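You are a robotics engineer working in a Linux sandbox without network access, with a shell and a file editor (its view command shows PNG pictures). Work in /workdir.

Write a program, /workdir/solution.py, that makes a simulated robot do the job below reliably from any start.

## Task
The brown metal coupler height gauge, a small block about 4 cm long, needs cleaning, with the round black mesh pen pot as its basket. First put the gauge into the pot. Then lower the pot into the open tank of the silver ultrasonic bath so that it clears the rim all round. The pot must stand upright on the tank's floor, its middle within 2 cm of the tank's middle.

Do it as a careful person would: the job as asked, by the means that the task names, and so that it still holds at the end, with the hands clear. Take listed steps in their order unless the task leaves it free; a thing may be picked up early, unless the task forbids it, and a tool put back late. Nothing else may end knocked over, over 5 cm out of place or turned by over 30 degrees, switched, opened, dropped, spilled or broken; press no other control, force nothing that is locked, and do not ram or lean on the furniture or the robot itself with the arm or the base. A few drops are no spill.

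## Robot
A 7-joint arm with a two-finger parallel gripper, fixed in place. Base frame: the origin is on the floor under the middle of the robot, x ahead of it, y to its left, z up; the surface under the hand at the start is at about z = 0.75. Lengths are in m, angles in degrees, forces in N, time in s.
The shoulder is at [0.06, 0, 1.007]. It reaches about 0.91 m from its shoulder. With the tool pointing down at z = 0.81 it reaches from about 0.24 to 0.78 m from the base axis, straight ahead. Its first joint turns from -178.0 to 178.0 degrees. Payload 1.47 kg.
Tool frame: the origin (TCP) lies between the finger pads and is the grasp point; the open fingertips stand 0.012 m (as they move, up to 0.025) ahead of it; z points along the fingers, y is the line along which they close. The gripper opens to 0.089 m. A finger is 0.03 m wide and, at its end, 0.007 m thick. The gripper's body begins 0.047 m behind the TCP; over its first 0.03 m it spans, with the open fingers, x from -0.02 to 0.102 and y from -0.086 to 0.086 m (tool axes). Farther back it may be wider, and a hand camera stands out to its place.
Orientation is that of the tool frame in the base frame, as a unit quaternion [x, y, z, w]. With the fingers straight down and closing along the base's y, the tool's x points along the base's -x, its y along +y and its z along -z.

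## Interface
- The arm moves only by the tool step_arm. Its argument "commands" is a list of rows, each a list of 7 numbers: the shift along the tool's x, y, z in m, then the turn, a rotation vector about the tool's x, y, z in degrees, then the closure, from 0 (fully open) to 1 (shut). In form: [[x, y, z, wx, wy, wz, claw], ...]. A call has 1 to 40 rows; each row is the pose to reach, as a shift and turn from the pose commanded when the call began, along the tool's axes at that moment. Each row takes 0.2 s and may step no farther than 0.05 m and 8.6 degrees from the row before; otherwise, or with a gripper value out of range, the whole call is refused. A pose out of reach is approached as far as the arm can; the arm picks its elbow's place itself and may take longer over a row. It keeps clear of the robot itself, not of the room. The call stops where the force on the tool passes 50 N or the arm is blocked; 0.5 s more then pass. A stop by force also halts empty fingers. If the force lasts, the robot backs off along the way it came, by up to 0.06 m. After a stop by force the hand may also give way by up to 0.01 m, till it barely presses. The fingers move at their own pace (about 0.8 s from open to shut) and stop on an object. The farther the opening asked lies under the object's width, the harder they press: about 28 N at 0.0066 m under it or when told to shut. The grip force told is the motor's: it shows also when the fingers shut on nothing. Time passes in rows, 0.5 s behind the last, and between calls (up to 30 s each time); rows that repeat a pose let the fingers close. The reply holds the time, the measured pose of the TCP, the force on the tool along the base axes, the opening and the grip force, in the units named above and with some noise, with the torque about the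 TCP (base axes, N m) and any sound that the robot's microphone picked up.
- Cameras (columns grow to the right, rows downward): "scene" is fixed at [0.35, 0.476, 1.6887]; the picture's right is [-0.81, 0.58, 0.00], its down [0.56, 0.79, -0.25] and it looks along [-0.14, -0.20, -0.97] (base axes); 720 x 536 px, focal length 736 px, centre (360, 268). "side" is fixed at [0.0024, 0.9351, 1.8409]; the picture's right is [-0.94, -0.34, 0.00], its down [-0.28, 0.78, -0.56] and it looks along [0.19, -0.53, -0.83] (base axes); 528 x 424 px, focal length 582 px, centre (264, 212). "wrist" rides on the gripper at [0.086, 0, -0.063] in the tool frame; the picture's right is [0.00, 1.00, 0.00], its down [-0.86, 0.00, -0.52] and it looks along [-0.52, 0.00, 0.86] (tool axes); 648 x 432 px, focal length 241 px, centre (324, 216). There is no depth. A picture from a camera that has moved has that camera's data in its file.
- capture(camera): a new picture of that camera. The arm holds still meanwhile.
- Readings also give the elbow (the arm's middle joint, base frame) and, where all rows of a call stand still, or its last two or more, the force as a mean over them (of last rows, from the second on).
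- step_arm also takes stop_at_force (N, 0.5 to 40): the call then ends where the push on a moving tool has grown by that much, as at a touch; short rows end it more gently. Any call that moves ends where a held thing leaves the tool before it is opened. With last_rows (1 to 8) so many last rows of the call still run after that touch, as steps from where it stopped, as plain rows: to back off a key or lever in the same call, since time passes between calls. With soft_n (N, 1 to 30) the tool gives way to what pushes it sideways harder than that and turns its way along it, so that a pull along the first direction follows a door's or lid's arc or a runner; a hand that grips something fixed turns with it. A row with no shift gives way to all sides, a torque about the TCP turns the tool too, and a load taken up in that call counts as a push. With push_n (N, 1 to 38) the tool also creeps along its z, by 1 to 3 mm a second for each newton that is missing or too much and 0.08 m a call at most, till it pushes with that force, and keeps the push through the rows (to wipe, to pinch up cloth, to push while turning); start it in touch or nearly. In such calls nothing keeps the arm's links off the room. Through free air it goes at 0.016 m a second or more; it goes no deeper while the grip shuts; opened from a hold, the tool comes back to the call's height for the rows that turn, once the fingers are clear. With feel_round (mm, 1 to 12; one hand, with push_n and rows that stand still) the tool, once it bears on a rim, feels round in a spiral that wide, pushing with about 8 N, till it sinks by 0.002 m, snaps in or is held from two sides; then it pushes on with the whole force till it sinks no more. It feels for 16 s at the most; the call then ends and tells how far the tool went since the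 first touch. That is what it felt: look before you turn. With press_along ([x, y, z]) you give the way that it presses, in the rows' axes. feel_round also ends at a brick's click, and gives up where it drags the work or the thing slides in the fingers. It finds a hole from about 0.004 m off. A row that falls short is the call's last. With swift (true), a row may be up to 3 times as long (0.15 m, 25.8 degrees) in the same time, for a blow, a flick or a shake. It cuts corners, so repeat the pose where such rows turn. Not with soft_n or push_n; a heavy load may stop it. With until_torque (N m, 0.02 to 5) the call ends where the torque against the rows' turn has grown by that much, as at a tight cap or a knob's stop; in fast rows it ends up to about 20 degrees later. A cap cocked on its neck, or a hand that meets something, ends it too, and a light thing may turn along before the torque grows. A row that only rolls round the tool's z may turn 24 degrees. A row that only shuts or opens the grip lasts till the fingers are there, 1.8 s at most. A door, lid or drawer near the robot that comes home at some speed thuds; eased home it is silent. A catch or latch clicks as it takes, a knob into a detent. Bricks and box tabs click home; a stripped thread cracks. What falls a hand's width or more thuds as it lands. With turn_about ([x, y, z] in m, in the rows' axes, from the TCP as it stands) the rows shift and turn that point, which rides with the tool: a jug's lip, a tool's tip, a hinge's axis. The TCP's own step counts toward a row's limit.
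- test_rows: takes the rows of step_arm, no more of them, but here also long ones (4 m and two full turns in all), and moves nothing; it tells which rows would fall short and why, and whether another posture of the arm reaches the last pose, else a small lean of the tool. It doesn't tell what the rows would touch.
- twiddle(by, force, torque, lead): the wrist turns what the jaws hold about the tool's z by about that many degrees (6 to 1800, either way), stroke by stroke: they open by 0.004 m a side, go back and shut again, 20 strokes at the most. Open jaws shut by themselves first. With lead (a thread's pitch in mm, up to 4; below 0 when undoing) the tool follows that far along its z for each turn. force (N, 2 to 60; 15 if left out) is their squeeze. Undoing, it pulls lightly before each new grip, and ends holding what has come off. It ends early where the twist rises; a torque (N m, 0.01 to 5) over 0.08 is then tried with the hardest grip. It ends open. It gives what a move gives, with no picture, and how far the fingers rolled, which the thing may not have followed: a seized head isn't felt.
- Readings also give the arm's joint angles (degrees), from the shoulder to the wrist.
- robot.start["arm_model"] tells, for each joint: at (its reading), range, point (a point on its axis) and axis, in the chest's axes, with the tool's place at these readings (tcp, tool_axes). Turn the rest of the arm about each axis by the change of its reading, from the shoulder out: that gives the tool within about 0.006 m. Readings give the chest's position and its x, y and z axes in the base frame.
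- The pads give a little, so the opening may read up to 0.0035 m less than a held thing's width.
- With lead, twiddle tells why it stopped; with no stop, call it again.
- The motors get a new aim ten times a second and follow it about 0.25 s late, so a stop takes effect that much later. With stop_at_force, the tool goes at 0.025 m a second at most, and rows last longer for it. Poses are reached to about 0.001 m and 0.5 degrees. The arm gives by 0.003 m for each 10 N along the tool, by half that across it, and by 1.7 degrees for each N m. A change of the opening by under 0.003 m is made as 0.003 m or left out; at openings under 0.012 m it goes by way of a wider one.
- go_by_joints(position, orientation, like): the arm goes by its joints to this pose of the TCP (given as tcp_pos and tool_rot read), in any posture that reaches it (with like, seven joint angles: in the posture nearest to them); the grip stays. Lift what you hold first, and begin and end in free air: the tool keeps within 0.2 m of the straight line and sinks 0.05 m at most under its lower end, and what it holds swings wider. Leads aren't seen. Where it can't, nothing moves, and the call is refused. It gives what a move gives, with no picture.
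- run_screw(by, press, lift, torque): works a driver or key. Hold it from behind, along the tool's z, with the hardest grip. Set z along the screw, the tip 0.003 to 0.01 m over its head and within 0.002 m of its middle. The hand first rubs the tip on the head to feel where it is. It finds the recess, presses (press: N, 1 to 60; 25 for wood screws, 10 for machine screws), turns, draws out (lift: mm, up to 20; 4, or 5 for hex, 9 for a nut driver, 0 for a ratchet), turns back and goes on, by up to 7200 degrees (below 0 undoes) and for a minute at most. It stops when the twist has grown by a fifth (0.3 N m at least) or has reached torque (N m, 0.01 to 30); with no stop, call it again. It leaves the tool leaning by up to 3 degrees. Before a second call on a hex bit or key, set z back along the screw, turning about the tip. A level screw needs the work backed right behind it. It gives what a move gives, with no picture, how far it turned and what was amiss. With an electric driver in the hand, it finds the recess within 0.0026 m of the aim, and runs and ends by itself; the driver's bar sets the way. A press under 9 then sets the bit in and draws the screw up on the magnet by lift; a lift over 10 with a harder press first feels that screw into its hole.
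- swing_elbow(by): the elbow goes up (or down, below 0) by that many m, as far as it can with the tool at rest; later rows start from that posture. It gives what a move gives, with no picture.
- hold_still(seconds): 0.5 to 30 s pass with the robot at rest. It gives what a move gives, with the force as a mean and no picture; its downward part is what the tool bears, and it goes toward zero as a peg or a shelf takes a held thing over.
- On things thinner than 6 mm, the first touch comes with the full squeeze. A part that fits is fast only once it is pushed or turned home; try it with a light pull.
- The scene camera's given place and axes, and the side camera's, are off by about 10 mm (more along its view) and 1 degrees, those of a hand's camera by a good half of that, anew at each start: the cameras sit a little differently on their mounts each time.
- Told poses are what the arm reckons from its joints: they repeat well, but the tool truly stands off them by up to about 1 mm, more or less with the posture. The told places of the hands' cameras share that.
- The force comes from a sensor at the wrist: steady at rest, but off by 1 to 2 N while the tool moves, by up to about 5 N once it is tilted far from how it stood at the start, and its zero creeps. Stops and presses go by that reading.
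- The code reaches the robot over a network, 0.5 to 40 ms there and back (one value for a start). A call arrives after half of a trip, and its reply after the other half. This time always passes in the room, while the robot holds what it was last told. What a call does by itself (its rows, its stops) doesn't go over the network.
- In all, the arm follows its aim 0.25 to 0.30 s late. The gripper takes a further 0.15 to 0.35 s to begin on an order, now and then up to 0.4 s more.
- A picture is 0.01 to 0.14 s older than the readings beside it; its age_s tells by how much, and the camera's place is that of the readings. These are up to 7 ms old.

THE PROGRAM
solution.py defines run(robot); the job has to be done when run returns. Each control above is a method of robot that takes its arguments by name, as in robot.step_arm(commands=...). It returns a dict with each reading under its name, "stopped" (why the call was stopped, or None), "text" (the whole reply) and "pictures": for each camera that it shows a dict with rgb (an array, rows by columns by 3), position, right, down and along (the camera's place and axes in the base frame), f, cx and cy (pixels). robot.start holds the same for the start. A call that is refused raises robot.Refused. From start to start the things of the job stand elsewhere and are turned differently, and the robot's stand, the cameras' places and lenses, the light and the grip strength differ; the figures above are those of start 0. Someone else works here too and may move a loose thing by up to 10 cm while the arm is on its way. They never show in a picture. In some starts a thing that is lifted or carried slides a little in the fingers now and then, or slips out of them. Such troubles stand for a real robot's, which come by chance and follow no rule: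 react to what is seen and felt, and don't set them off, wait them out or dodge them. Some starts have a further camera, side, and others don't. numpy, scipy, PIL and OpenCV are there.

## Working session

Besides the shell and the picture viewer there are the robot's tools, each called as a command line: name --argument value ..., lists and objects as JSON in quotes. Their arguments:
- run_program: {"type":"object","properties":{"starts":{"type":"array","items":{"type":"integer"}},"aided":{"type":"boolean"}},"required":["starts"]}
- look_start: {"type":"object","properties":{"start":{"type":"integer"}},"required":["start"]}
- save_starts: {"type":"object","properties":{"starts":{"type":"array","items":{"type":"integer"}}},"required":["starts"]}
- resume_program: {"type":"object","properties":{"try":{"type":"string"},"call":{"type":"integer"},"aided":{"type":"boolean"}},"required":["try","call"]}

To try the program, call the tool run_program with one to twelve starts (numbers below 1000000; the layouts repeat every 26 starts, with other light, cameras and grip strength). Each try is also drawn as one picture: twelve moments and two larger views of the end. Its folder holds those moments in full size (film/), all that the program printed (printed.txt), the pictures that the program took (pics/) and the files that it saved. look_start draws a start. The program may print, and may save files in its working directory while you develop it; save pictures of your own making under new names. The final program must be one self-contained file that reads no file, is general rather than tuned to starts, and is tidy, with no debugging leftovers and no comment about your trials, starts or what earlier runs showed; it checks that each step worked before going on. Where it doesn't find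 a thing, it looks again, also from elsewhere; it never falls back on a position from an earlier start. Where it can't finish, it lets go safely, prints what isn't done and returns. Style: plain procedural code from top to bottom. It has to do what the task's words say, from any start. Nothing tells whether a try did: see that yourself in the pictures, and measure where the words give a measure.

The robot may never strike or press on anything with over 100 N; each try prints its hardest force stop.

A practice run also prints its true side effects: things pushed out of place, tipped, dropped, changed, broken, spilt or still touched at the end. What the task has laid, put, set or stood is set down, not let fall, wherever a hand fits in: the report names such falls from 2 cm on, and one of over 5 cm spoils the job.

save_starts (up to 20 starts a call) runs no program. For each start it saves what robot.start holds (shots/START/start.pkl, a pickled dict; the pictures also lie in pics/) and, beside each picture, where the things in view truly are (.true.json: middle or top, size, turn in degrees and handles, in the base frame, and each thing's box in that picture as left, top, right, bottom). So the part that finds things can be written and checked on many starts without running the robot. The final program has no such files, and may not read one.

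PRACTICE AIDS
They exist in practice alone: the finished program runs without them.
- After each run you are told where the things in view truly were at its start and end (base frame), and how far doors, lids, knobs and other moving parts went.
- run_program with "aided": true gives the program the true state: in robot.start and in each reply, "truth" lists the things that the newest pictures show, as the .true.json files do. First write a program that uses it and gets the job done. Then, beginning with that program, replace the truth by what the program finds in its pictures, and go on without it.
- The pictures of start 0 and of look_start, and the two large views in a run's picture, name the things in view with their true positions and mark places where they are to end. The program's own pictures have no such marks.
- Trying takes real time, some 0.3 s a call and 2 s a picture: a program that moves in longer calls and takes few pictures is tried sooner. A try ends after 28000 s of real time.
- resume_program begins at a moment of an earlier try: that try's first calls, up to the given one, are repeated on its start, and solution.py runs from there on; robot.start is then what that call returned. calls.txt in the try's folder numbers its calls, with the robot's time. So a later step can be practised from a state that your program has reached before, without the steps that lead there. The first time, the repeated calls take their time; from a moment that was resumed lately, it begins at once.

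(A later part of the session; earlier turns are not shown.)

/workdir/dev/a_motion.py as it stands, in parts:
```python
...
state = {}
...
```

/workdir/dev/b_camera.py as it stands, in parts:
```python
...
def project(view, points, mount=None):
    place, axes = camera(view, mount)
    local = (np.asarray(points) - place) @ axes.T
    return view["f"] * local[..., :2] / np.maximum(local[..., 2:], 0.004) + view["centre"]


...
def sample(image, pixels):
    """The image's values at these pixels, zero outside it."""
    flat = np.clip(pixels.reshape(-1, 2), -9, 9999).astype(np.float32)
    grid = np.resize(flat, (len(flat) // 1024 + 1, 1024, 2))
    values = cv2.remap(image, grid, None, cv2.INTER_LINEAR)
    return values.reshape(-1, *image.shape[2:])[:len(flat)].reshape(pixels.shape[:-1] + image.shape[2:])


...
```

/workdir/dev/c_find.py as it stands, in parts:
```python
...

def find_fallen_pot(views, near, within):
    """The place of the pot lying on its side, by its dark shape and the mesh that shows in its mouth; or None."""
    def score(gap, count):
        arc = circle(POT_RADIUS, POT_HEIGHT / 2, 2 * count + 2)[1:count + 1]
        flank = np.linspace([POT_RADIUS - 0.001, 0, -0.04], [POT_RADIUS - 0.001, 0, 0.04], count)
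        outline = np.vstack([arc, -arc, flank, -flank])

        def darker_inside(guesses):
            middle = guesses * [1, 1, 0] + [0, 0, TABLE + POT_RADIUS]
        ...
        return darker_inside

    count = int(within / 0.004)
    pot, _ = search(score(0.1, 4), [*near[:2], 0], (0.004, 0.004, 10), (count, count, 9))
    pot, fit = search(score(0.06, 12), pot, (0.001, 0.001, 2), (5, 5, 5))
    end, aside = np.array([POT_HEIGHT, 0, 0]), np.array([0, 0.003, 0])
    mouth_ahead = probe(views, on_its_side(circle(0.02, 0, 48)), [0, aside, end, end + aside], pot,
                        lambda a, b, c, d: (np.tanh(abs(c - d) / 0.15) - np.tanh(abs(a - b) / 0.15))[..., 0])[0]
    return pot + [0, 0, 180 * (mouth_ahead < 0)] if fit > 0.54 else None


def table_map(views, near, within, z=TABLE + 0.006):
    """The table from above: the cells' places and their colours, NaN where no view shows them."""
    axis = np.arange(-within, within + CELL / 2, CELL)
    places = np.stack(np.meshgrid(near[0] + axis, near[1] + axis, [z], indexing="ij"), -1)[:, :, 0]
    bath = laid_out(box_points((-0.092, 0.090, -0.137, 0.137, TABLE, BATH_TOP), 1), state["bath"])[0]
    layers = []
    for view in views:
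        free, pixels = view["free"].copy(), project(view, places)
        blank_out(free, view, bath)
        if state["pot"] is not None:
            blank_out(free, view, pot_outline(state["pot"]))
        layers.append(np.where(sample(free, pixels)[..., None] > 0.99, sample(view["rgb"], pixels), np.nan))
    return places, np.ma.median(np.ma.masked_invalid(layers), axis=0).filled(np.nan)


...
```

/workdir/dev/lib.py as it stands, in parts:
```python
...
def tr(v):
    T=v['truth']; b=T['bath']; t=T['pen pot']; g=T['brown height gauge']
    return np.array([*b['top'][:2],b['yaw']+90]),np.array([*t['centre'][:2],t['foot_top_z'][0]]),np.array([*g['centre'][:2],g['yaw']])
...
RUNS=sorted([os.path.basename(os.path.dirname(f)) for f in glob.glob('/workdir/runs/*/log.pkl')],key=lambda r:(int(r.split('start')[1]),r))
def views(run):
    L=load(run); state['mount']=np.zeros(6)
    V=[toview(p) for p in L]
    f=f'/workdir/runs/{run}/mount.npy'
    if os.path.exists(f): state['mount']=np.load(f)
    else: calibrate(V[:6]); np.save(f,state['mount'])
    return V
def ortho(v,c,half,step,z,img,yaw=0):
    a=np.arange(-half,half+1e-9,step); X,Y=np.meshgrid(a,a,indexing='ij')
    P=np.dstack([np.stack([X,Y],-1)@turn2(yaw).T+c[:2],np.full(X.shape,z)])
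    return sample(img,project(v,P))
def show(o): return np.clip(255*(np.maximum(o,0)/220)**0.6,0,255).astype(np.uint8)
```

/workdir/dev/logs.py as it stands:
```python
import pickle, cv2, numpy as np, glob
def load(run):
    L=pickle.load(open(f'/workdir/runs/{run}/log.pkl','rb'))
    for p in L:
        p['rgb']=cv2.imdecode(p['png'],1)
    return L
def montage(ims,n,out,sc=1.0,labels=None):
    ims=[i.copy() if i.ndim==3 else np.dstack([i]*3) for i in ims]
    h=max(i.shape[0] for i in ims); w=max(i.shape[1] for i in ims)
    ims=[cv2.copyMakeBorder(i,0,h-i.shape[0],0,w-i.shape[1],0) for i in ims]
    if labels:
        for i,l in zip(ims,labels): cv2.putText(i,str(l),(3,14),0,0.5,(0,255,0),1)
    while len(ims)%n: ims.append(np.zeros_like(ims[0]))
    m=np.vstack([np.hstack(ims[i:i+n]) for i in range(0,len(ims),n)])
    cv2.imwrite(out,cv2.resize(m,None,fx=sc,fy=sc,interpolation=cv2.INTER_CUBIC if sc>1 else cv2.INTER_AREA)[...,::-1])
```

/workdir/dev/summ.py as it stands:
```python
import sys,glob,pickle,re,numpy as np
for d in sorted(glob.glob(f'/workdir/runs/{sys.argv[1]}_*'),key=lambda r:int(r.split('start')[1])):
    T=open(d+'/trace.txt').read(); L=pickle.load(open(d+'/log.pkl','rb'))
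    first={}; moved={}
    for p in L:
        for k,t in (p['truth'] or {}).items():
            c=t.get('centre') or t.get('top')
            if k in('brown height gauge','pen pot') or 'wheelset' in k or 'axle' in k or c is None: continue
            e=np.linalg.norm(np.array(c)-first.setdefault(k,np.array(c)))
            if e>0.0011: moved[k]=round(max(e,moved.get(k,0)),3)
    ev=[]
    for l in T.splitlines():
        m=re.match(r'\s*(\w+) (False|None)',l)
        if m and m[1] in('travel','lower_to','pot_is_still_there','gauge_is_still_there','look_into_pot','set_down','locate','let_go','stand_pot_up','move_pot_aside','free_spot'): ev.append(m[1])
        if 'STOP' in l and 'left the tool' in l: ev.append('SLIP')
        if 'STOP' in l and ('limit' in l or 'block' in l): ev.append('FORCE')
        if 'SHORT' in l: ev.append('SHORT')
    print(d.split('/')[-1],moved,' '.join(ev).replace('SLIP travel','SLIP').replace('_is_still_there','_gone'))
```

run_program --starts '[70,71,72,73]' --aided true

```text
start 70: the program ran to its end; ended at 1394 s after 656 calls; force stops 0; side effects: pen pot tipped; pen pot was let fall 4 cm into its place; picture: runs/030_start70/film.png
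truly, at the start (base frame, m): brown height gauge middle [0.221, 0.6, 0.756], turned 64.0 degrees; pen pot middle [0.245, 0.51, 0.799], turned 162.0 degrees; bath top [0.426, 0.421, 0.81], turned -93.0 degrees; wheelset middle [0.034, 0.465, 0.768], turned -59.0 degrees; wheelset middle [0.044, 0.524, 0.768], turned -102.0 degrees; wheelset middle [0.036, 0.542, 0.768], turned -86.0 degrees; flat wagon middle [0.11, 0.42, 0.772], turned -90.0 degrees; goods van middle [0.11, 0.57, 0.787], turned -90.0 degrees; track rubber middle [-0.18, 0.46, 0.76], turned -75.0 degrees; open wagon middle [-0.04, 0.68, 0.785], turned -90.0 degrees
truly, at the end (base frame, m): brown height gauge middle [0.24, 0.439, 0.757], turned -158.0 degrees; pen pot middle [0.222, 0.486, 0.799], turned -179.0 degrees; bath top [0.426, 0.421, 0.81], turned -93.0 degrees; flat wagon middle [0.11, 0.42, 0.772], turned -90.0 degrees; ultrasonic bath timer knob middle [0.328, 0.393, 0.782], turned to 0.0 degrees (shut 0.0, open 270.0); ultrasonic bath middle [0.426, 0.421, 0.84], turned -93.0 degrees; goods van middle [0.11, 0.57, 0.787], turned -90.0 degrees; ultrasonic bath power button middle [0.33, 0.332, 0.776], slid to -0.0 (shut 0.0, open 0.002); wheelset middle [0.034, 0.465, 0.768], turned -59.0 degrees; wheelset middle [0.044, 0.524, 0.768], turned -102.0 degrees; wheelset middle [0.036, 0.542, 0.768], turned -86.0 degrees; wash bottle middle [0.429, 0.655, 0.855], turned 180.0 degrees
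truly, parts that move: ultrasonic bath timer knob turns from 0 (shut) to 270 (open) degrees: 0 at the start, 0 to 0 on the way, 0 at the end; ultrasonic bath power button slides from 0 (shut) to 2 (open) mm: -0 at the start, -0 to -0 on the way, -0 at the end; label printer power button slides from 0 (shut) to 2 (open) mm: -0 at the start, -0 to -0 on the way, -0 at the end; throttle power key slides from 0 (shut) to 2 (open) mm: -0 at the start, -0 to -0 on the way, -0 at the end; direction slider slides from 0 (shut) to 18 (open) mm: 18 at the start, 18 to 18 on the way, 18 at the end; open wagon axle turns from 0 (shut) to 360 (open) degrees: -0 at the start, -0 to -0 on the way, -0 at the end; goods van axle turns from 0 (shut) to 360 (open) degrees: -0 at the start, -0 to -0 on the way, -0 at the end; goods van axle turns from 0 (shut) to 360 (open) degrees: -0 at the start, -0 to -0 on the way, -0 at the end
spoof far 0
slip at [0.218, 0.598, 0.839, -114.633, -5.094, -10.771] ['put_gauge_in_pot']
slip at [0.217, 0.597, 0.848, -113.256, -0.287, -0.189] ['put_gauge_in_pot']
slip at [0.216, 0.591, 0.86, -106.512, 0.184, 0.137] ['put_gauge_in_pot']
slip at [0.215, 0.585, 0.862, -101.445, -0.589, -0.185] ['put_gauge_in_pot']
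slip at [0.214, 0.586, 0.835, -98.437, 0.296, 0.71] ['put_gauge_in_pot']
slip at [0.213, 0.587, 0.859, -97.057, 0.162, -0.01] ['put_gauge_in_pot']
slip at [0.233, 0.445, 0.965, -2.979, 0.115, -0.003] ['lower_pot_into_tank']
slip at [0.222, 0.358, 0.862, -97.865, 0.086, 0.075] ['stand_pot_up']
slip at [0.218, 0.426, 0.868, -96.209, -0.025, 44.011] ['stand_pot_up']
Not done: the pot does not stand in the tank's middle; too many tries failed.

start 71: the program ran to its end; ended at 182 s after 86 calls; force stops 0; side effects: none; picture: runs/030_start71/film.png
truly, at the start (base frame, m): brown height gauge middle [0.242, 0.583, 0.756], turned 88.0 degrees; pen pot middle [0.202, 0.498, 0.799], turned 113.0 degrees; bath top [0.397, 0.465, 0.81], turned -90.0 degrees; track rubber middle [-0.18, 0.46, 0.76], turned -75.0 degrees; wheelset middle [0.034, 0.465, 0.768], turned -59.0 degrees; wheelset middle [0.044, 0.524, 0.768], turned -102.0 degrees; wheelset middle [0.036, 0.542, 0.768], turned -86.0 degrees; open wagon middle [-0.04, 0.68, 0.785], turned -90.0 degrees; flat wagon middle [0.11, 0.42, 0.772], turned -90.0 degrees; goods van middle [0.11, 0.57, 0.787], turned -90.0 degrees; direction slider middle [0.051, 0.76, 0.815], slid to 0.018 (shut 0.0, open 0.018)
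truly, at the end (base frame, m): brown height gauge middle [0.4, 0.466, 0.82], turned 167.0 degrees; pen pot middle [0.396, 0.466, 0.859], turned 108.0 degrees; bath top [0.397, 0.465, 0.81], turned -90.0 degrees; ultrasonic bath middle [0.397, 0.465, 0.84], turned -90.0 degrees; ultrasonic bath timer knob middle [0.301, 0.431, 0.782], turned to 0.0 degrees (shut 0.0, open 270.0); ultrasonic bath power button middle [0.307, 0.37, 0.776], slid to -0.0 (shut 0.0, open 0.002); ultrasonic bath plug middle [0.577, 0.59, 0.86], turned -90.0 degrees; wash bottle middle [0.429, 0.655, 0.855], turned 180.0 degrees; ultrasonic bath cord middle [0.539, 0.584, 0.774]; throttle plug middle [0.577, 0.7, 0.86], turned -90.0 degrees; flat wagon middle [0.11, 0.42, 0.772], turned -90.0 degrees; goods van middle [0.11, 0.57, 0.787], turned -90.0 degrees; throttle cord middle [0.375, 0.741, 0.761]
truly, parts that move: direction slider slides from 0 (shut) to 18 (open) mm: 18 at the start, 18 to 18 on the way, 18 at the end; ultrasonic bath timer knob turns from 0 (shut) to 270 (open) degrees: 0 at the start, 0 to 0 on the way, 0 at the end; ultrasonic bath power button slides from 0 (shut) to 2 (open) mm: -0 at the start, -0 to -0 on the way, -0 at the end; label printer power button slides from 0 (shut) to 2 (open) mm: -0 at the start, -0 to -0 on the way, -0 at the end; throttle power key slides from 0 (shut) to 2 (open) mm: -0 at the start, -0 to -0 on the way, -0 at the end; speed knob turns from 0 (shut) to 270 (open) degrees: 0 at the start, 0 to 0 on the way, 0 at the end; open wagon axle turns from 0 (shut) to 360 (open) degrees: -0 at the start, -0 to -0 on the way, -0 at the end
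spoof far 0
Done: the gauge is in the pot, and the pot stands in the middle of the tank.

start 72: the program ran to its end; ended at 112 s after 56 calls; force stops 0; side effects: none; picture: runs/030_start72/film.png
truly, at the start (base frame, m): brown height gauge middle [0.244, 0.649, 0.756], turned 27.0 degrees; pen pot middle [0.266, 0.455, 0.799], turned 122.0 degrees; bath top [0.447, 0.465, 0.81], turned -90.0 degrees; track rubber middle [-0.13, 0.46, 0.76], turned -75.0 degrees; wheelset middle [0.084, 0.465, 0.768], turned -59.0 degrees; wheelset middle [0.094, 0.524, 0.768], turned -102.0 degrees; wheelset middle [0.086, 0.542, 0.768], turned -86.0 degrees
truly, at the end (base frame, m): brown height gauge middle [0.442, 0.466, 0.82], turned 46.0 degrees; pen pot middle [0.446, 0.466, 0.859], turned 122.0 degrees; bath top [0.447, 0.465, 0.81], turned -90.0 degrees; ultrasonic bath middle [0.447, 0.465, 0.84], turned -90.0 degrees; ultrasonic bath timer knob middle [0.351, 0.431, 0.782], turned to 0.0 degrees (shut 0.0, open 270.0); ultrasonic bath plug middle [0.627, 0.59, 0.86], turned -90.0 degrees; wash bottle middle [0.479, 0.655, 0.855], turned 180.0 degrees; ultrasonic bath cord middle [0.589, 0.584, 0.774]; flat wagon middle [0.16, 0.42, 0.772], turned -90.0 degrees; goods van middle [0.16, 0.57, 0.787], turned -90.0 degrees; throttle cord middle [0.425, 0.741, 0.761]
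truly, parts that move: ultrasonic bath timer knob turns from 0 (shut) to 270 (open) degrees: 0 at the start, 0 to 0 on the way, 0 at the end; ultrasonic bath power button slides from 0 (shut) to 2 (open) mm: -0 at the start, -0 to -0 on the way, -0 at the end; label printer power button slides from 0 (shut) to 2 (open) mm: -0 at the start, -0 to -0 on the way, -0 at the end; throttle power key slides from 0 (shut) to 2 (open) mm: -0 at the start, -0 to -0 on the way, -0 at the end; direction slider slides from 0 (shut) to 18 (open) mm: 18 at the start, 18 to 18 on the way, 18 at the end; speed knob turns from 0 (shut) to 270 (open) degrees: 0 at the start, 0 to 0 on the way, 0 at the end; flat wagon axle turns from 0 (shut) to 360 (open) degrees: -0 at the start, -0 to -0 on the way, -0 at the end; flat wagon axle turns from 0 (shut) to 360 (open) degrees: -0 at the start, -0 to -0 on the way, -0 at the end
spoof far 0
Done: the gauge is in the pot, and the pot stands in the middle of the tank.

start 73: the program ran to its end; ended at 413 s after 179 calls; force stops 0; side effects: none; picture: runs/030_start73/film.png
truly, at the start (base frame, m): brown height gauge middle [0.3, 0.693, 0.756], turned -169.0 degrees; pen pot middle [0.326, 0.423, 0.799], turned 170.0 degrees; bath top [0.497, 0.515, 0.81], turned -90.0 degrees; ultrasonic bath power button middle [0.407, 0.421, 0.776], slid to -0.0 (shut 0.0, open 0.002); ultrasonic bath timer knob middle [0.401, 0.481, 0.782], turned to 0.0 degrees (shut 0.0, open 270.0); ultrasonic bath middle [0.497, 0.515, 0.84], turned -90.0 degrees; flat wagon middle [0.21, 0.47, 0.772], turned -90.0 degrees
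truly, at the end (base frame, m): brown height gauge middle [0.524, 0.513, 0.832], turned 85.0 degrees; pen pot middle [0.495, 0.515, 0.859], turned 102.0 degrees; bath top [0.497, 0.515, 0.81], turned -90.0 degrees; ultrasonic bath middle [0.497, 0.515, 0.84], turned -90.0 degrees; ultrasonic bath timer knob middle [0.401, 0.481, 0.782], turned to 0.0 degrees (shut 0.0, open 270.0); ultrasonic bath plug middle [0.677, 0.64, 0.86], turned -90.0 degrees; wash bottle middle [0.529, 0.705, 0.855], turned 180.0 degrees; ultrasonic bath cord middle [0.639, 0.634, 0.774]; flat wagon middle [0.21, 0.47, 0.772], turned -90.0 degrees; goods van middle [0.21, 0.62, 0.787], turned -90.0 degrees; throttle cord middle [0.474, 0.791, 0.761]
truly, parts that move: ultrasonic bath power button slides from 0 (shut) to 2 (open) mm: -0 at the start, -0 to -0 on the way, -0 at the end; ultrasonic bath timer knob turns from 0 (shut) to 270 (open) degrees: 0 at the start, 0 to 0 on the way, 0 at the end; throttle power key slides from 0 (shut) to 2 (open) mm: -0 at the start, -0 to -0 on the way, -0 at the end; direction slider slides from 0 (shut) to 18 (open) mm: 18 at the start, 18 to 18 on the way, 18 at the end; label printer power button slides from 0 (shut) to 2 (open) mm: -0 at the start, -0 to -0 on the way, -0 at the end; speed knob turns from 0 (shut) to 270 (open) degrees: 0 at the start, 0 to 0 on the way, 0 at the end; flat wagon axle turns from 0 (shut) to 360 (open) degrees: -0 at the start, -0 to -0 on the way, -0 at the end; open wagon axle turns from 0 (shut) to 360 (open) degrees: -0 at the start, -0 to -0 on the way, -0 at the end
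spoof far 0
slip at [0.324, 0.423, 0.94, 0.0, -0.229, 0.344] ['lower_pot_into_tank']
Done: the gauge is in the pot, and the pot stands in the middle of the tank.
```

```bash
cd /workdir; python dev/summ.py 030 | cut -c1-600; cut -c1-140 runs/030_start70/trace.txt | grep -E "STOP|truth|_grip|fallen_pot|free_spot|^(put|low|stand|pot_h)| grip" | sed -n '1,8p'; echo ...;  cut -c1-150 runs/030_start70/trace.txt | awk '/0.233, 0.445, 0.965/{f=1} f' | grep -E "STOP|truth|_grip|fallen_pot|find_pot|free_spot|^(put|low|stand|pot_h)| grip" | head -56
```

```text
030_start70 {} SLIP look_into_pot SLIP SLIP SLIP SLIP SLIP SLIP look_into_pot SHORT travel stand_pot_up look_into_pot SLIP set_down stand_pot_up look_into_pot stand_pot_up SLIP set_down stand_pot_up stand_pot_up look_into_pot look_into_pot look_into_pot look_into_pot look_into_pot look_into_pot look_into_pot look_into_pot look_into_pot look_into_pot look_into_pot look_into_pot look_into_pot look_into_pot look_into_pot look_into_pot let_go
030_start71 {} pot_gone look_into_pot
030_start72 {} pot_gone
030_start73 {} pot_gone SLIP stand_pot_up stand_pot_up stand_pot_up
      truth g [0.221, 0.6, 0.756] 64.0 0 p [0.245, 0.51, 0.799] 0
pot_holds_gauge False | t32 [0.179, 0.491, 0.944, -165.162, 14.579, 3.753] 0.0338 F 0.1 j [60, 22, -20, 78] 
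  narrow_grip ([0.219, 0.598, 0.782, -114.5, -4.976, -10.92],0.012) | t32 [0.179, 0.491, 0.944, -165.162, 14.579, 3.753] 0.0338 F 0.1 j [60,
      truth g [0.221, 0.6, 0.756] 64.0 0 p [0.245, 0.51, 0.799] 0
      truth g [0.221, 0.6, 0.756] 64.0 0 p [0.235, 0.445, 0.799] 0
      grip True | t50 [0.218, 0.597, 0.782, -114.474, -5.052, -11.035] 0.0099 F 11.4 j [62, 20, -15, 17] 
   STOP stopped in row 4: the held thing left the tool; the commanded pose is now the measured one [0.218, 0.598, 0.839, -114.633, -5.094, -
  grip False | t53 [0.218, 0.598, 0.839, -114.633, -5.094, -10.771] 0.0 F 18.0 j [62, 21, -14, 16] 
...
   STOP stopped in row 9: the held thing left the tool; the commanded pose is now the measured one [0.233, 0.445, 0.965, -2.979, 0.115, -0.003] [-0.1,
  grip False | t414 [0.233, 0.445, 0.966, -2.979, 0.115, -0.003] 0.0 F 17.3 j [72, -3, 0, -108] 
lower_pot_into_tank None | t414 [0.233, 0.445, 0.966, -2.979, 0.115, -0.003] 0.0 F 17.3 j [72, -3, 0, -108] 
  find_pot None | t433 [0.27, 0.439, 1.1, -169.559, 0.218, 0.135] 0.0338 F 0.1 j [77, -13, 0, 54] 
  find_fallen_pot None | t433 [0.27, 0.439, 1.1, -169.559, 0.218, 0.135] 0.0338 F 0.1 j [77, -13, 0, 54] 
      truth g [0.223, 0.353, 0.76] -89.0 176 p [0.222, 0.353, 0.789] 90
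    find_pot None | t445 [0.358, 0.404, 1.004, -164.704, 14.218, 3.764] 0.0338 F 0.0 j [71, -14, -13, 49] 
  find_pot None | t469 [0.269, 0.51, 1.099, -166.446, 0.014, -0.114] 0.0338 F 0.0 j [86, -24, 7, 50] 
  find_fallen_pot [0.222, 0.358, 262.0] | t469 [0.269, 0.51, 1.099, -166.446, 0.014, -0.114] 0.0338 F 0.0 j [86, -24, 7, 50] 
  fallen_grip ([0.217, 0.322, 0.793, -96.249, 9.54, 43.127],0.017) | t469 [0.269, 0.51, 1.099, -166.446, 0.014, -0.114] 0.0338 F 0.0 j [86, -24, 7, 50
stand_pot_up None | t488 [0.204, 0.262, 0.935, -96.301, 9.376, 43.402] 0.0889 F 0.1 j [93, -74, -85, 10] 
  find_pot None | t515 [0.271, 0.44, 1.1, -169.559, 0.135, -0.218] 0.0346 F 0.1 j [75, -11, 0, 54] 
  find_fallen_pot None | t515 [0.271, 0.44, 1.1, -169.559, 0.135, -0.218] 0.0346 F 0.1 j [75, -11, 0, 54] 
      truth g [0.223, 0.353, 0.76] -89.0 176 p [0.222, 0.353, 0.789] 90
    find_pot None | t527 [0.358, 0.438, 1.004, -194.953, 14.189, -4.065] 0.0346 F 0.1 j [80, -20, -13, 80] 
  find_pot None | t553 [0.27, 0.511, 1.1, -166.333, 0.127, -0.1] 0.0346 F 0.1 j [89, -27, 8, 49] 
  find_fallen_pot [0.222, 0.358, 262.0] | t553 [0.27, 0.511, 1.1, -166.333, 0.127, -0.1] 0.0346 F 0.1 j [89, -27, 8, 49] 
  fallen_grip ([0.222, 0.358, 0.794, -98.0, 0.0, 0.0],0.022) | t553 [0.27, 0.511, 1.1, -166.333, 0.127, -0.1] 0.0346 F 0.1 j [89, -27, 8, 49] 
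    grip True | t578 [0.222, 0.359, 0.794, -97.865, 0.0, 0.0] 0.0779 F 9.9 j [92, -26, 4, -19] 
  free_spot [0.222, 0.458, 0.794, -93.25, 0.0, 0.0] | t578 [0.222, 0.359, 0.794, -97.865, 0.0, 0.0] 0.0779 F 9.9 j [92, -26, 4, -19] 
   STOP stopped in row 5: the held thing left the tool; the commanded pose is now the measured one [0.222, 0.358, 0.862, -97.865, 0.086, 0.075] [0.0, 
    grip False | t582 [0.222, 0.359, 0.862, -97.865, 0.086, 0.075] 0.0 F 17.5 j [91, -25, -4, -14] 
stand_pot_up None | t582 [0.222, 0.359, 0.862, -97.865, 0.086, 0.075] 0.0 F 17.5 j [91, -25, -4, -14] 
  find_pot None | t607 [0.269, 0.44, 1.1, -169.902, 0.0, 0.0] 0.0338 F 0.1 j [52, 12, 0, 55] 
  find_fallen_pot None | t607 [0.269, 0.44, 1.1, -169.902, 0.0, 0.0] 0.0338 F 0.1 j [52, 12, 0, 55] 
      truth g [0.218, 0.353, 0.76] -87.0 176 p [0.218, 0.353, 0.789] 90
    find_pot None | t620 [0.376, 0.375, 1.005, -134.938, 10.429, 10.546] 0.0338 F 0.0 j [45, 5, -1, 6] 
  find_pot None | t643 [0.27, 0.51, 1.1, -166.446, -0.1, -0.127] 0.0338 F 0.1 j [78, -14, 4, 52] 
  find_fallen_pot [0.218, 0.359, 262.0] | t643 [0.27, 0.51, 1.1, -166.446, -0.1, -0.127] 0.0338 F 0.1 j [78, -14, 4, 52] 
  fallen_grip ([0.218, 0.359, 0.794, -98.0, 0.0, 0.0],0.026) | t643 [0.27, 0.51, 1.1, -166.446, -0.1, -0.127] 0.0338 F 0.1 j [78, -14, 4, 52] 
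    grip True | t668 [0.218, 0.359, 0.794, -98.113, 0.237, -0.098] 0.0779 F 11.1 j [77, -11, 1, -16] 
  free_spot [0.222, 0.47, 0.794, -93.25, 0.0, 0.0] | t668 [0.218, 0.359, 0.794, -98.113, 0.237, -0.098] 0.0779 F 11.1 j [77, -11, 1, -16] 
   STOP stopped in row 3: the force on the tool changed by as much as was asked; the commanded pose now lies [0.222, 0.47, 0.795, -93.403, 0.407, 0.06
stand_pot_up None | t681 [0.223, 0.47, 0.894, -93.403, 0.407, 0.069] 0.0889 F 0.1 j [82, -12, 2, -17] 
  find_pot None | t706 [0.27, 0.44, 1.1, -169.445, 0.011, -0.114] 0.0334 F 0.2 j [68, -4, 0, 54] 
  find_fallen_pot [0.22, 0.463, -94.0] | t706 [0.27, 0.44, 1.1, -169.445, 0.011, -0.114] 0.0334 F 0.2 j [68, -4, 0, 54] 
  fallen_grip ([0.218, 0.426, 0.793, -95.751, -0.365, 44.168],0.021) | t706 [0.27, 0.44, 1.1, -169.445, 0.011, -0.114] 0.0334 F 0.2 j [68, -4, 0, 54] 
    grip True | t732 [0.218, 0.426, 0.793, -96.209, -0.104, 44.09] 0.0794 F 11.1 j [176, -112, 16, -56] 
  free_spot [0.223, 0.463, 0.836, -104.333, -11.388, -44.568] | t732 [0.218, 0.426, 0.793, -96.209, -0.104, 44.09] 0.0794 F 11.1 j [176, -112, 16, -56
   STOP stopped in row 5: the held thing left the tool; the commanded pose is now the measured one [0.218, 0.426, 0.868, -96.209, -0.025, 44.011] [-0.
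    grip False | t736 [0.218, 0.426, 0.868, -96.209, -0.025, 44.011] 0.0 F 16.5 j [152, -85, 20, -48] 
stand_pot_up None | t736 [0.218, 0.426, 0.868, -96.209, -0.025, 44.011] 0.0 F 16.5 j [152, -85, 20, -48] 
  find_pot None | t763 [0.27, 0.44, 1.101, -169.331, 0.103, 0.125] 0.0338 F 0.1 j [52, 12, 0, 54] 
  find_fallen_pot [0.218, 0.461, 86.0] | t763 [0.27, 0.44, 1.101, -169.331, 0.103, 0.125] 0.0338 F 0.1 j [52, 12, 0, 54] 
  fallen_grip ([0.221, 0.497, 0.793, -92.675, -6.176, -33.68],0.023) | t763 [0.27, 0.44, 1.101, -169.331, 0.103, 0.125] 0.0338 F 0.1 j [52, 12, 0, 54]
    grip True | t790 [0.221, 0.498, 0.794, -92.629, -6.285, -33.672] 0.079 F 11.2 j [61, 21, -17, -5] 
  free_spot [0.222, 0.481, 0.835, -95.667, 5.529, 55.726] | t790 [0.221, 0.498, 0.794, -92.629, -6.285, -33.672] 0.079 F 11.2 j [61, 21, -17, -5] 
   STOP stopped in row 17: the force on the tool changed by as much as was asked; the commanded pose now lie [0.221, 0.482, 0.834, -95.794, 5.707, 55.
stand_pot_up None | t804 [0.221, 0.481, 0.905, -95.871, 5.385, 55.614] 0.0889 F 0.0 j [42, 29, 140, -148] 
  find_pot [0.221, 0.486, 0.75] | t830 [0.27, 0.44, 1.1, -169.331, 0.228, 0.021] 0.0334 F 0.0 j [49, 16, -1, 54] 
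      truth g [0.24, 0.439, 0.757] -158.0 125 p [0.222, 0.486, 0.799] 180
  find_pot None | t838 [0.156, 0.467, 0.945, -165.063, 14.093, 3.817] 0.0334 F 0.0 j [56, 28, -17, 78] 
  find_pot [0.22, 0.486, 0.75] | t864 [0.27, 0.441, 1.1, -169.902, 0.353, -0.084] 0.0334 F 0.1 j [65, -1, 0, 54] 
      truth g [0.24, 0.439, 0.757] -158.0 125 p [0.222, 0.486, 0.799] 180
  find_pot None | t873 [0.154, 0.502, 0.945, -194.708, 14.203, -3.918] 0.0334 F 0.2 j [83, 3, -17, 108] 
  find_pot [0.22, 0.486, 0.75] | t900 [0.27, 0.441, 1.1, -169.559, 0.477, -0.186] 0.0334 F 0.0 j [74, -9, 0, 54] 
```

View /workdir/runs/030_start70/film.png

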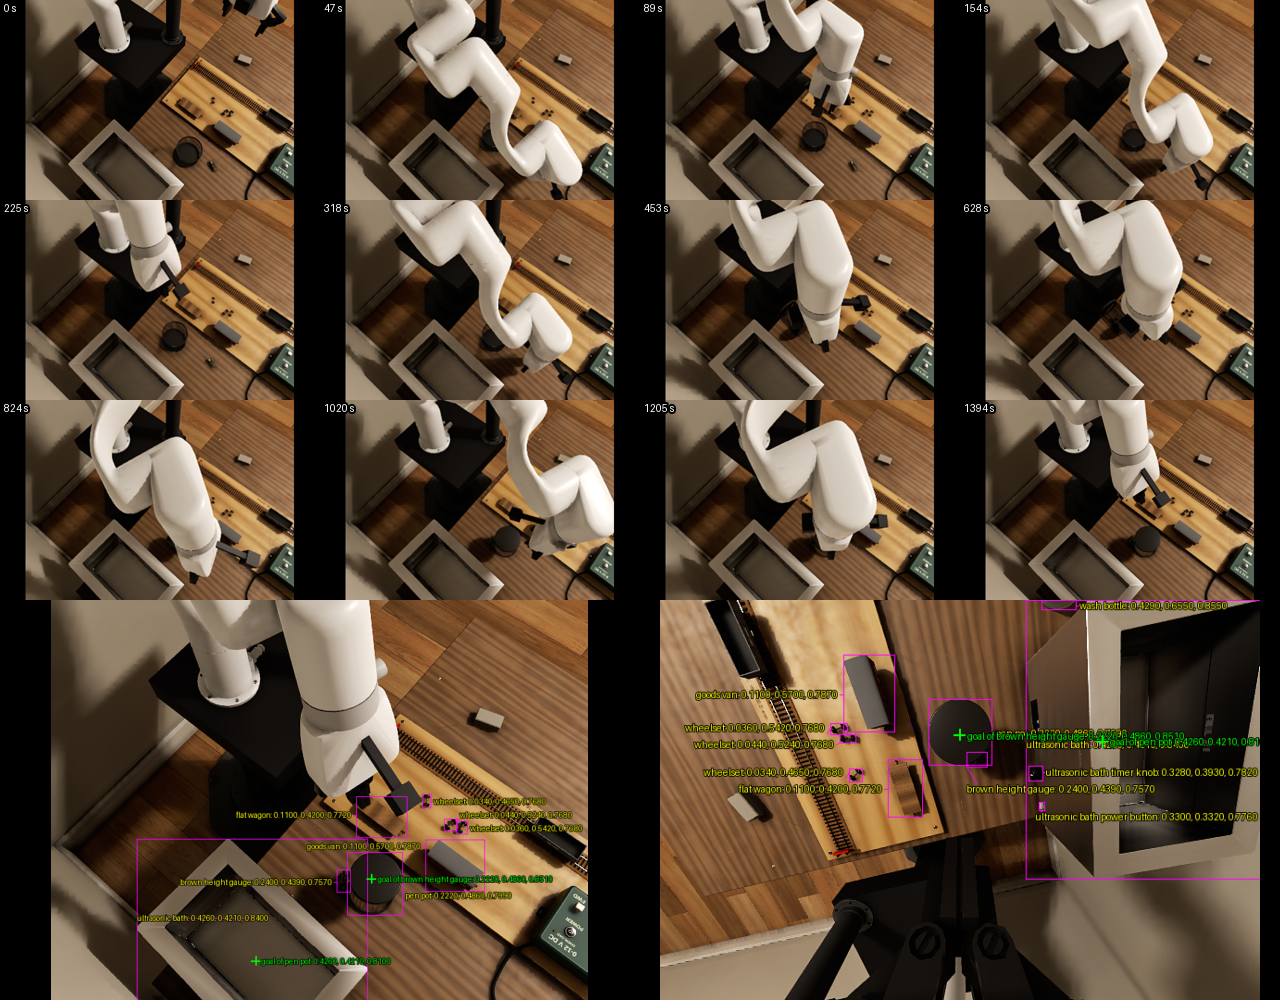

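```bash
cd /workdir; cat dev/t_m3.py | cut -c1-200; cat > dev/t_w.py <<'E'
exec(open('/workdir/dev/lib.py').read())
out=[]
for run in RUNS:
    if int(run[:3])<13: continue
    L=load(run)
    if not any(p['truth'] and 60<p['truth'].get('pen pot',{}).get('tilt',0)<120 for p in L): continue
    V=views(run); S=[i for i,v in enumerate(V) if v['tag']=='survey']
    for gi in [S[i:i+6] for i in range(0,len(S)-5,6)]:
        vs=[V[i] for i in gi]; t=vs[-1]['truth']['pen pot']
        if not 60<t.get('tilt',0)<120 or t['centre'][2]>0.81: continue
        for v in vs: v['tones']=v['tones'].astype(np.float32)
        out.append(dict(run=run,gi=gi,t=t,g=vs[-1]['truth']['brown height gauge'],b=tr(vs[-1])[0],mount=state['mount'].copy()))
        print(run,gi[0],t['centre'],t['yaw'],t['tilt'],[k for k in t])if len(out)<2 else 0
pickle.dump(out,open('/workdir/dev/fallen.pkl','wb')); print(len(out),sorted({o['run'] for o in out}))
E
python dev/t_w.py
cat > dev/t_w2.py <<'E'
exec(open('/workdir/dev/lib.py').read())
O=[o for o in pickle.load(open('dev/fallen.pkl','rb')) if o['run']=='030_start70']; V=views('030_start70'); ims=[]
for o in (O[0],O[-2],O[-1]):
    c=np.array(o['t']['centre']); print(o['gi'][0],c,o['t']['yaw'],o['g']['centre'])
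    for i in o['gi']:
        v=V[i]; u=project(v,c).astype(int)
        im=np.pad(v['rgb'],((90,90),(90,90),(0,0)))[u[1]+20:u[1]+161,u[0]+20:u[0]+161]
        ims.append(cv2.resize(show(im),None,fx=1.8,fy=1.8,interpolation=cv2.INTER_CUBIC))
montage(ims,6,'m.png')
E
python dev/t_w2.py
```

```text
exec(open('/workdir/dev/lib.py').read())
for run,ks,fs in (('019_start34',(0,6,12),([.302,.508,80],[.259,.345,-90],[.259,.345,-90])),('013_start34',(12,18,24,30),[[.302,.508,80]]*4),('013_start33',(6,12,18,24),[[.29,.465,94]]*4)):
    V=views(run); S=[v for v in V if v['tag']=='survey']
    for k,f in zip(ks,fs):
        W=S[k:k+6]; f=np.array(f,float)
        pts=on_its_side(np.vstack([circle(r,0,24) for r in (0.012,0.022)]))
        H=np.array([POT_HEIGHT,0,0])
        out=[]
        for d in (0.002,0.003):
            d=np.array([0,d,0])
            out.append(probe(W,pts,[0,d,H,H+d],f,lambda a,b,c,e:np.tanh(np.abs(c-e)[...,0]/0.15)-np.tanh(np.abs(a-b)[...,0]/0.15))[0])
        print(run,k,np.array(out),np.array([probe(W,pts,[0,H],f,lambda b,a:np.tanh((a-b)[...,c]/0.35))[0] for c in (0,1)]))
013_start33 12 [0.29, 0.465, 0.789] -175.0 90 ['name', 'centre', 'size', 'yaw', 'tilt', 'foot_top_z']
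33 ['013_start33', '013_start34', '019_start34', '021_start34', '023_start49', '028_start55', '028_start59', '030_start70', '030_start73']
67 [0.222 0.353 0.789] 171.0 [0.223, 0.353, 0.76]
106 [0.22  0.465 0.789] 177.0 [0.221, 0.465, 0.76]
112 [0.218 0.463 0.789] 176.0 [0.219, 0.464, 0.76]
```

View /workdir/m.png

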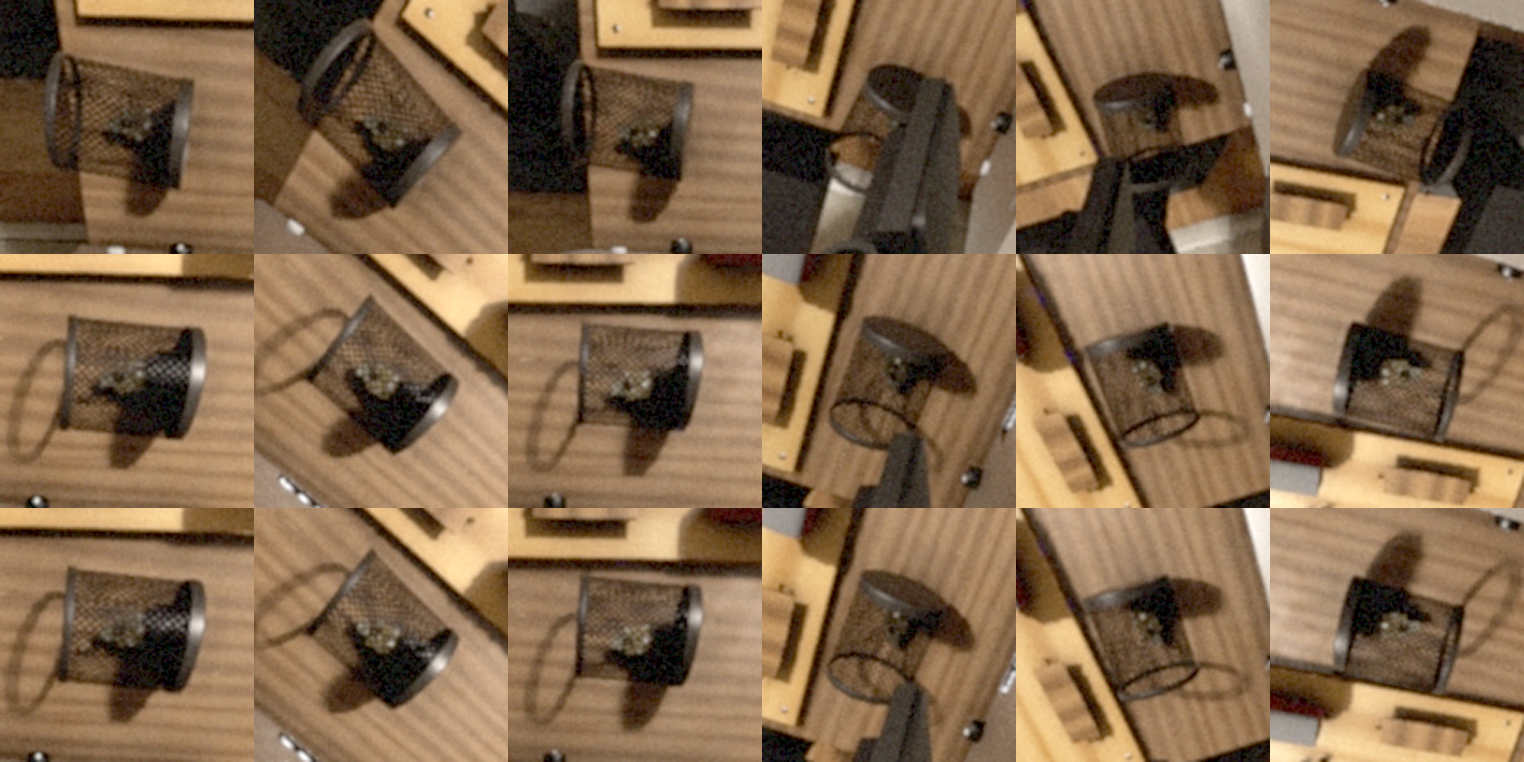

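```bash
cd /workdir; cat > dev/t_w3.py <<'E'
exec(open('/workdir/dev/lib.py').read())
import inspect
src=open('/workdir/dev/c_find.py').read(); a=src.index('def find_fallen_pot'); b=src.index('def table_map')
exec(src[a:b].replace('return pot + [0, 0, 180 * (mouth_ahead < 0)] if fit > 0.54 else None','return pot,fit,mouth_ahead'))
O=pickle.load(open('dev/fallen.pkl','rb')); ims=[]; last=None; labels=[]
for k,o in enumerate(O):
    if o['run']!=last: V=views(o['run']); last=o['run']
    vs=[V[i] for i in o['gi']]; c=np.array(o['t']['centre'])
    pot,fit,m=find_fallen_pot(vs,c,0.024); o.update(pot=pot,fit=fit,m=m)
    best=min(vs,key=lambda v:np.linalg.norm(v['place'][:2]-c[:2])+ (sample(v['free'],project(v,c[None]))[0]<0.5))
    ims.append(show(ortho(best,pot,0.08,0.001,0.79,best['rgb'],pot[2]-90))); labels.append('%d %.2f %.2f'%(k,fit,m))
pickle.dump(O,open('dev/fallen.pkl','wb')); montage(ims,9,'m.png',labels=labels)
E
python dev/t_w3.py
```

```text
(no output)
```

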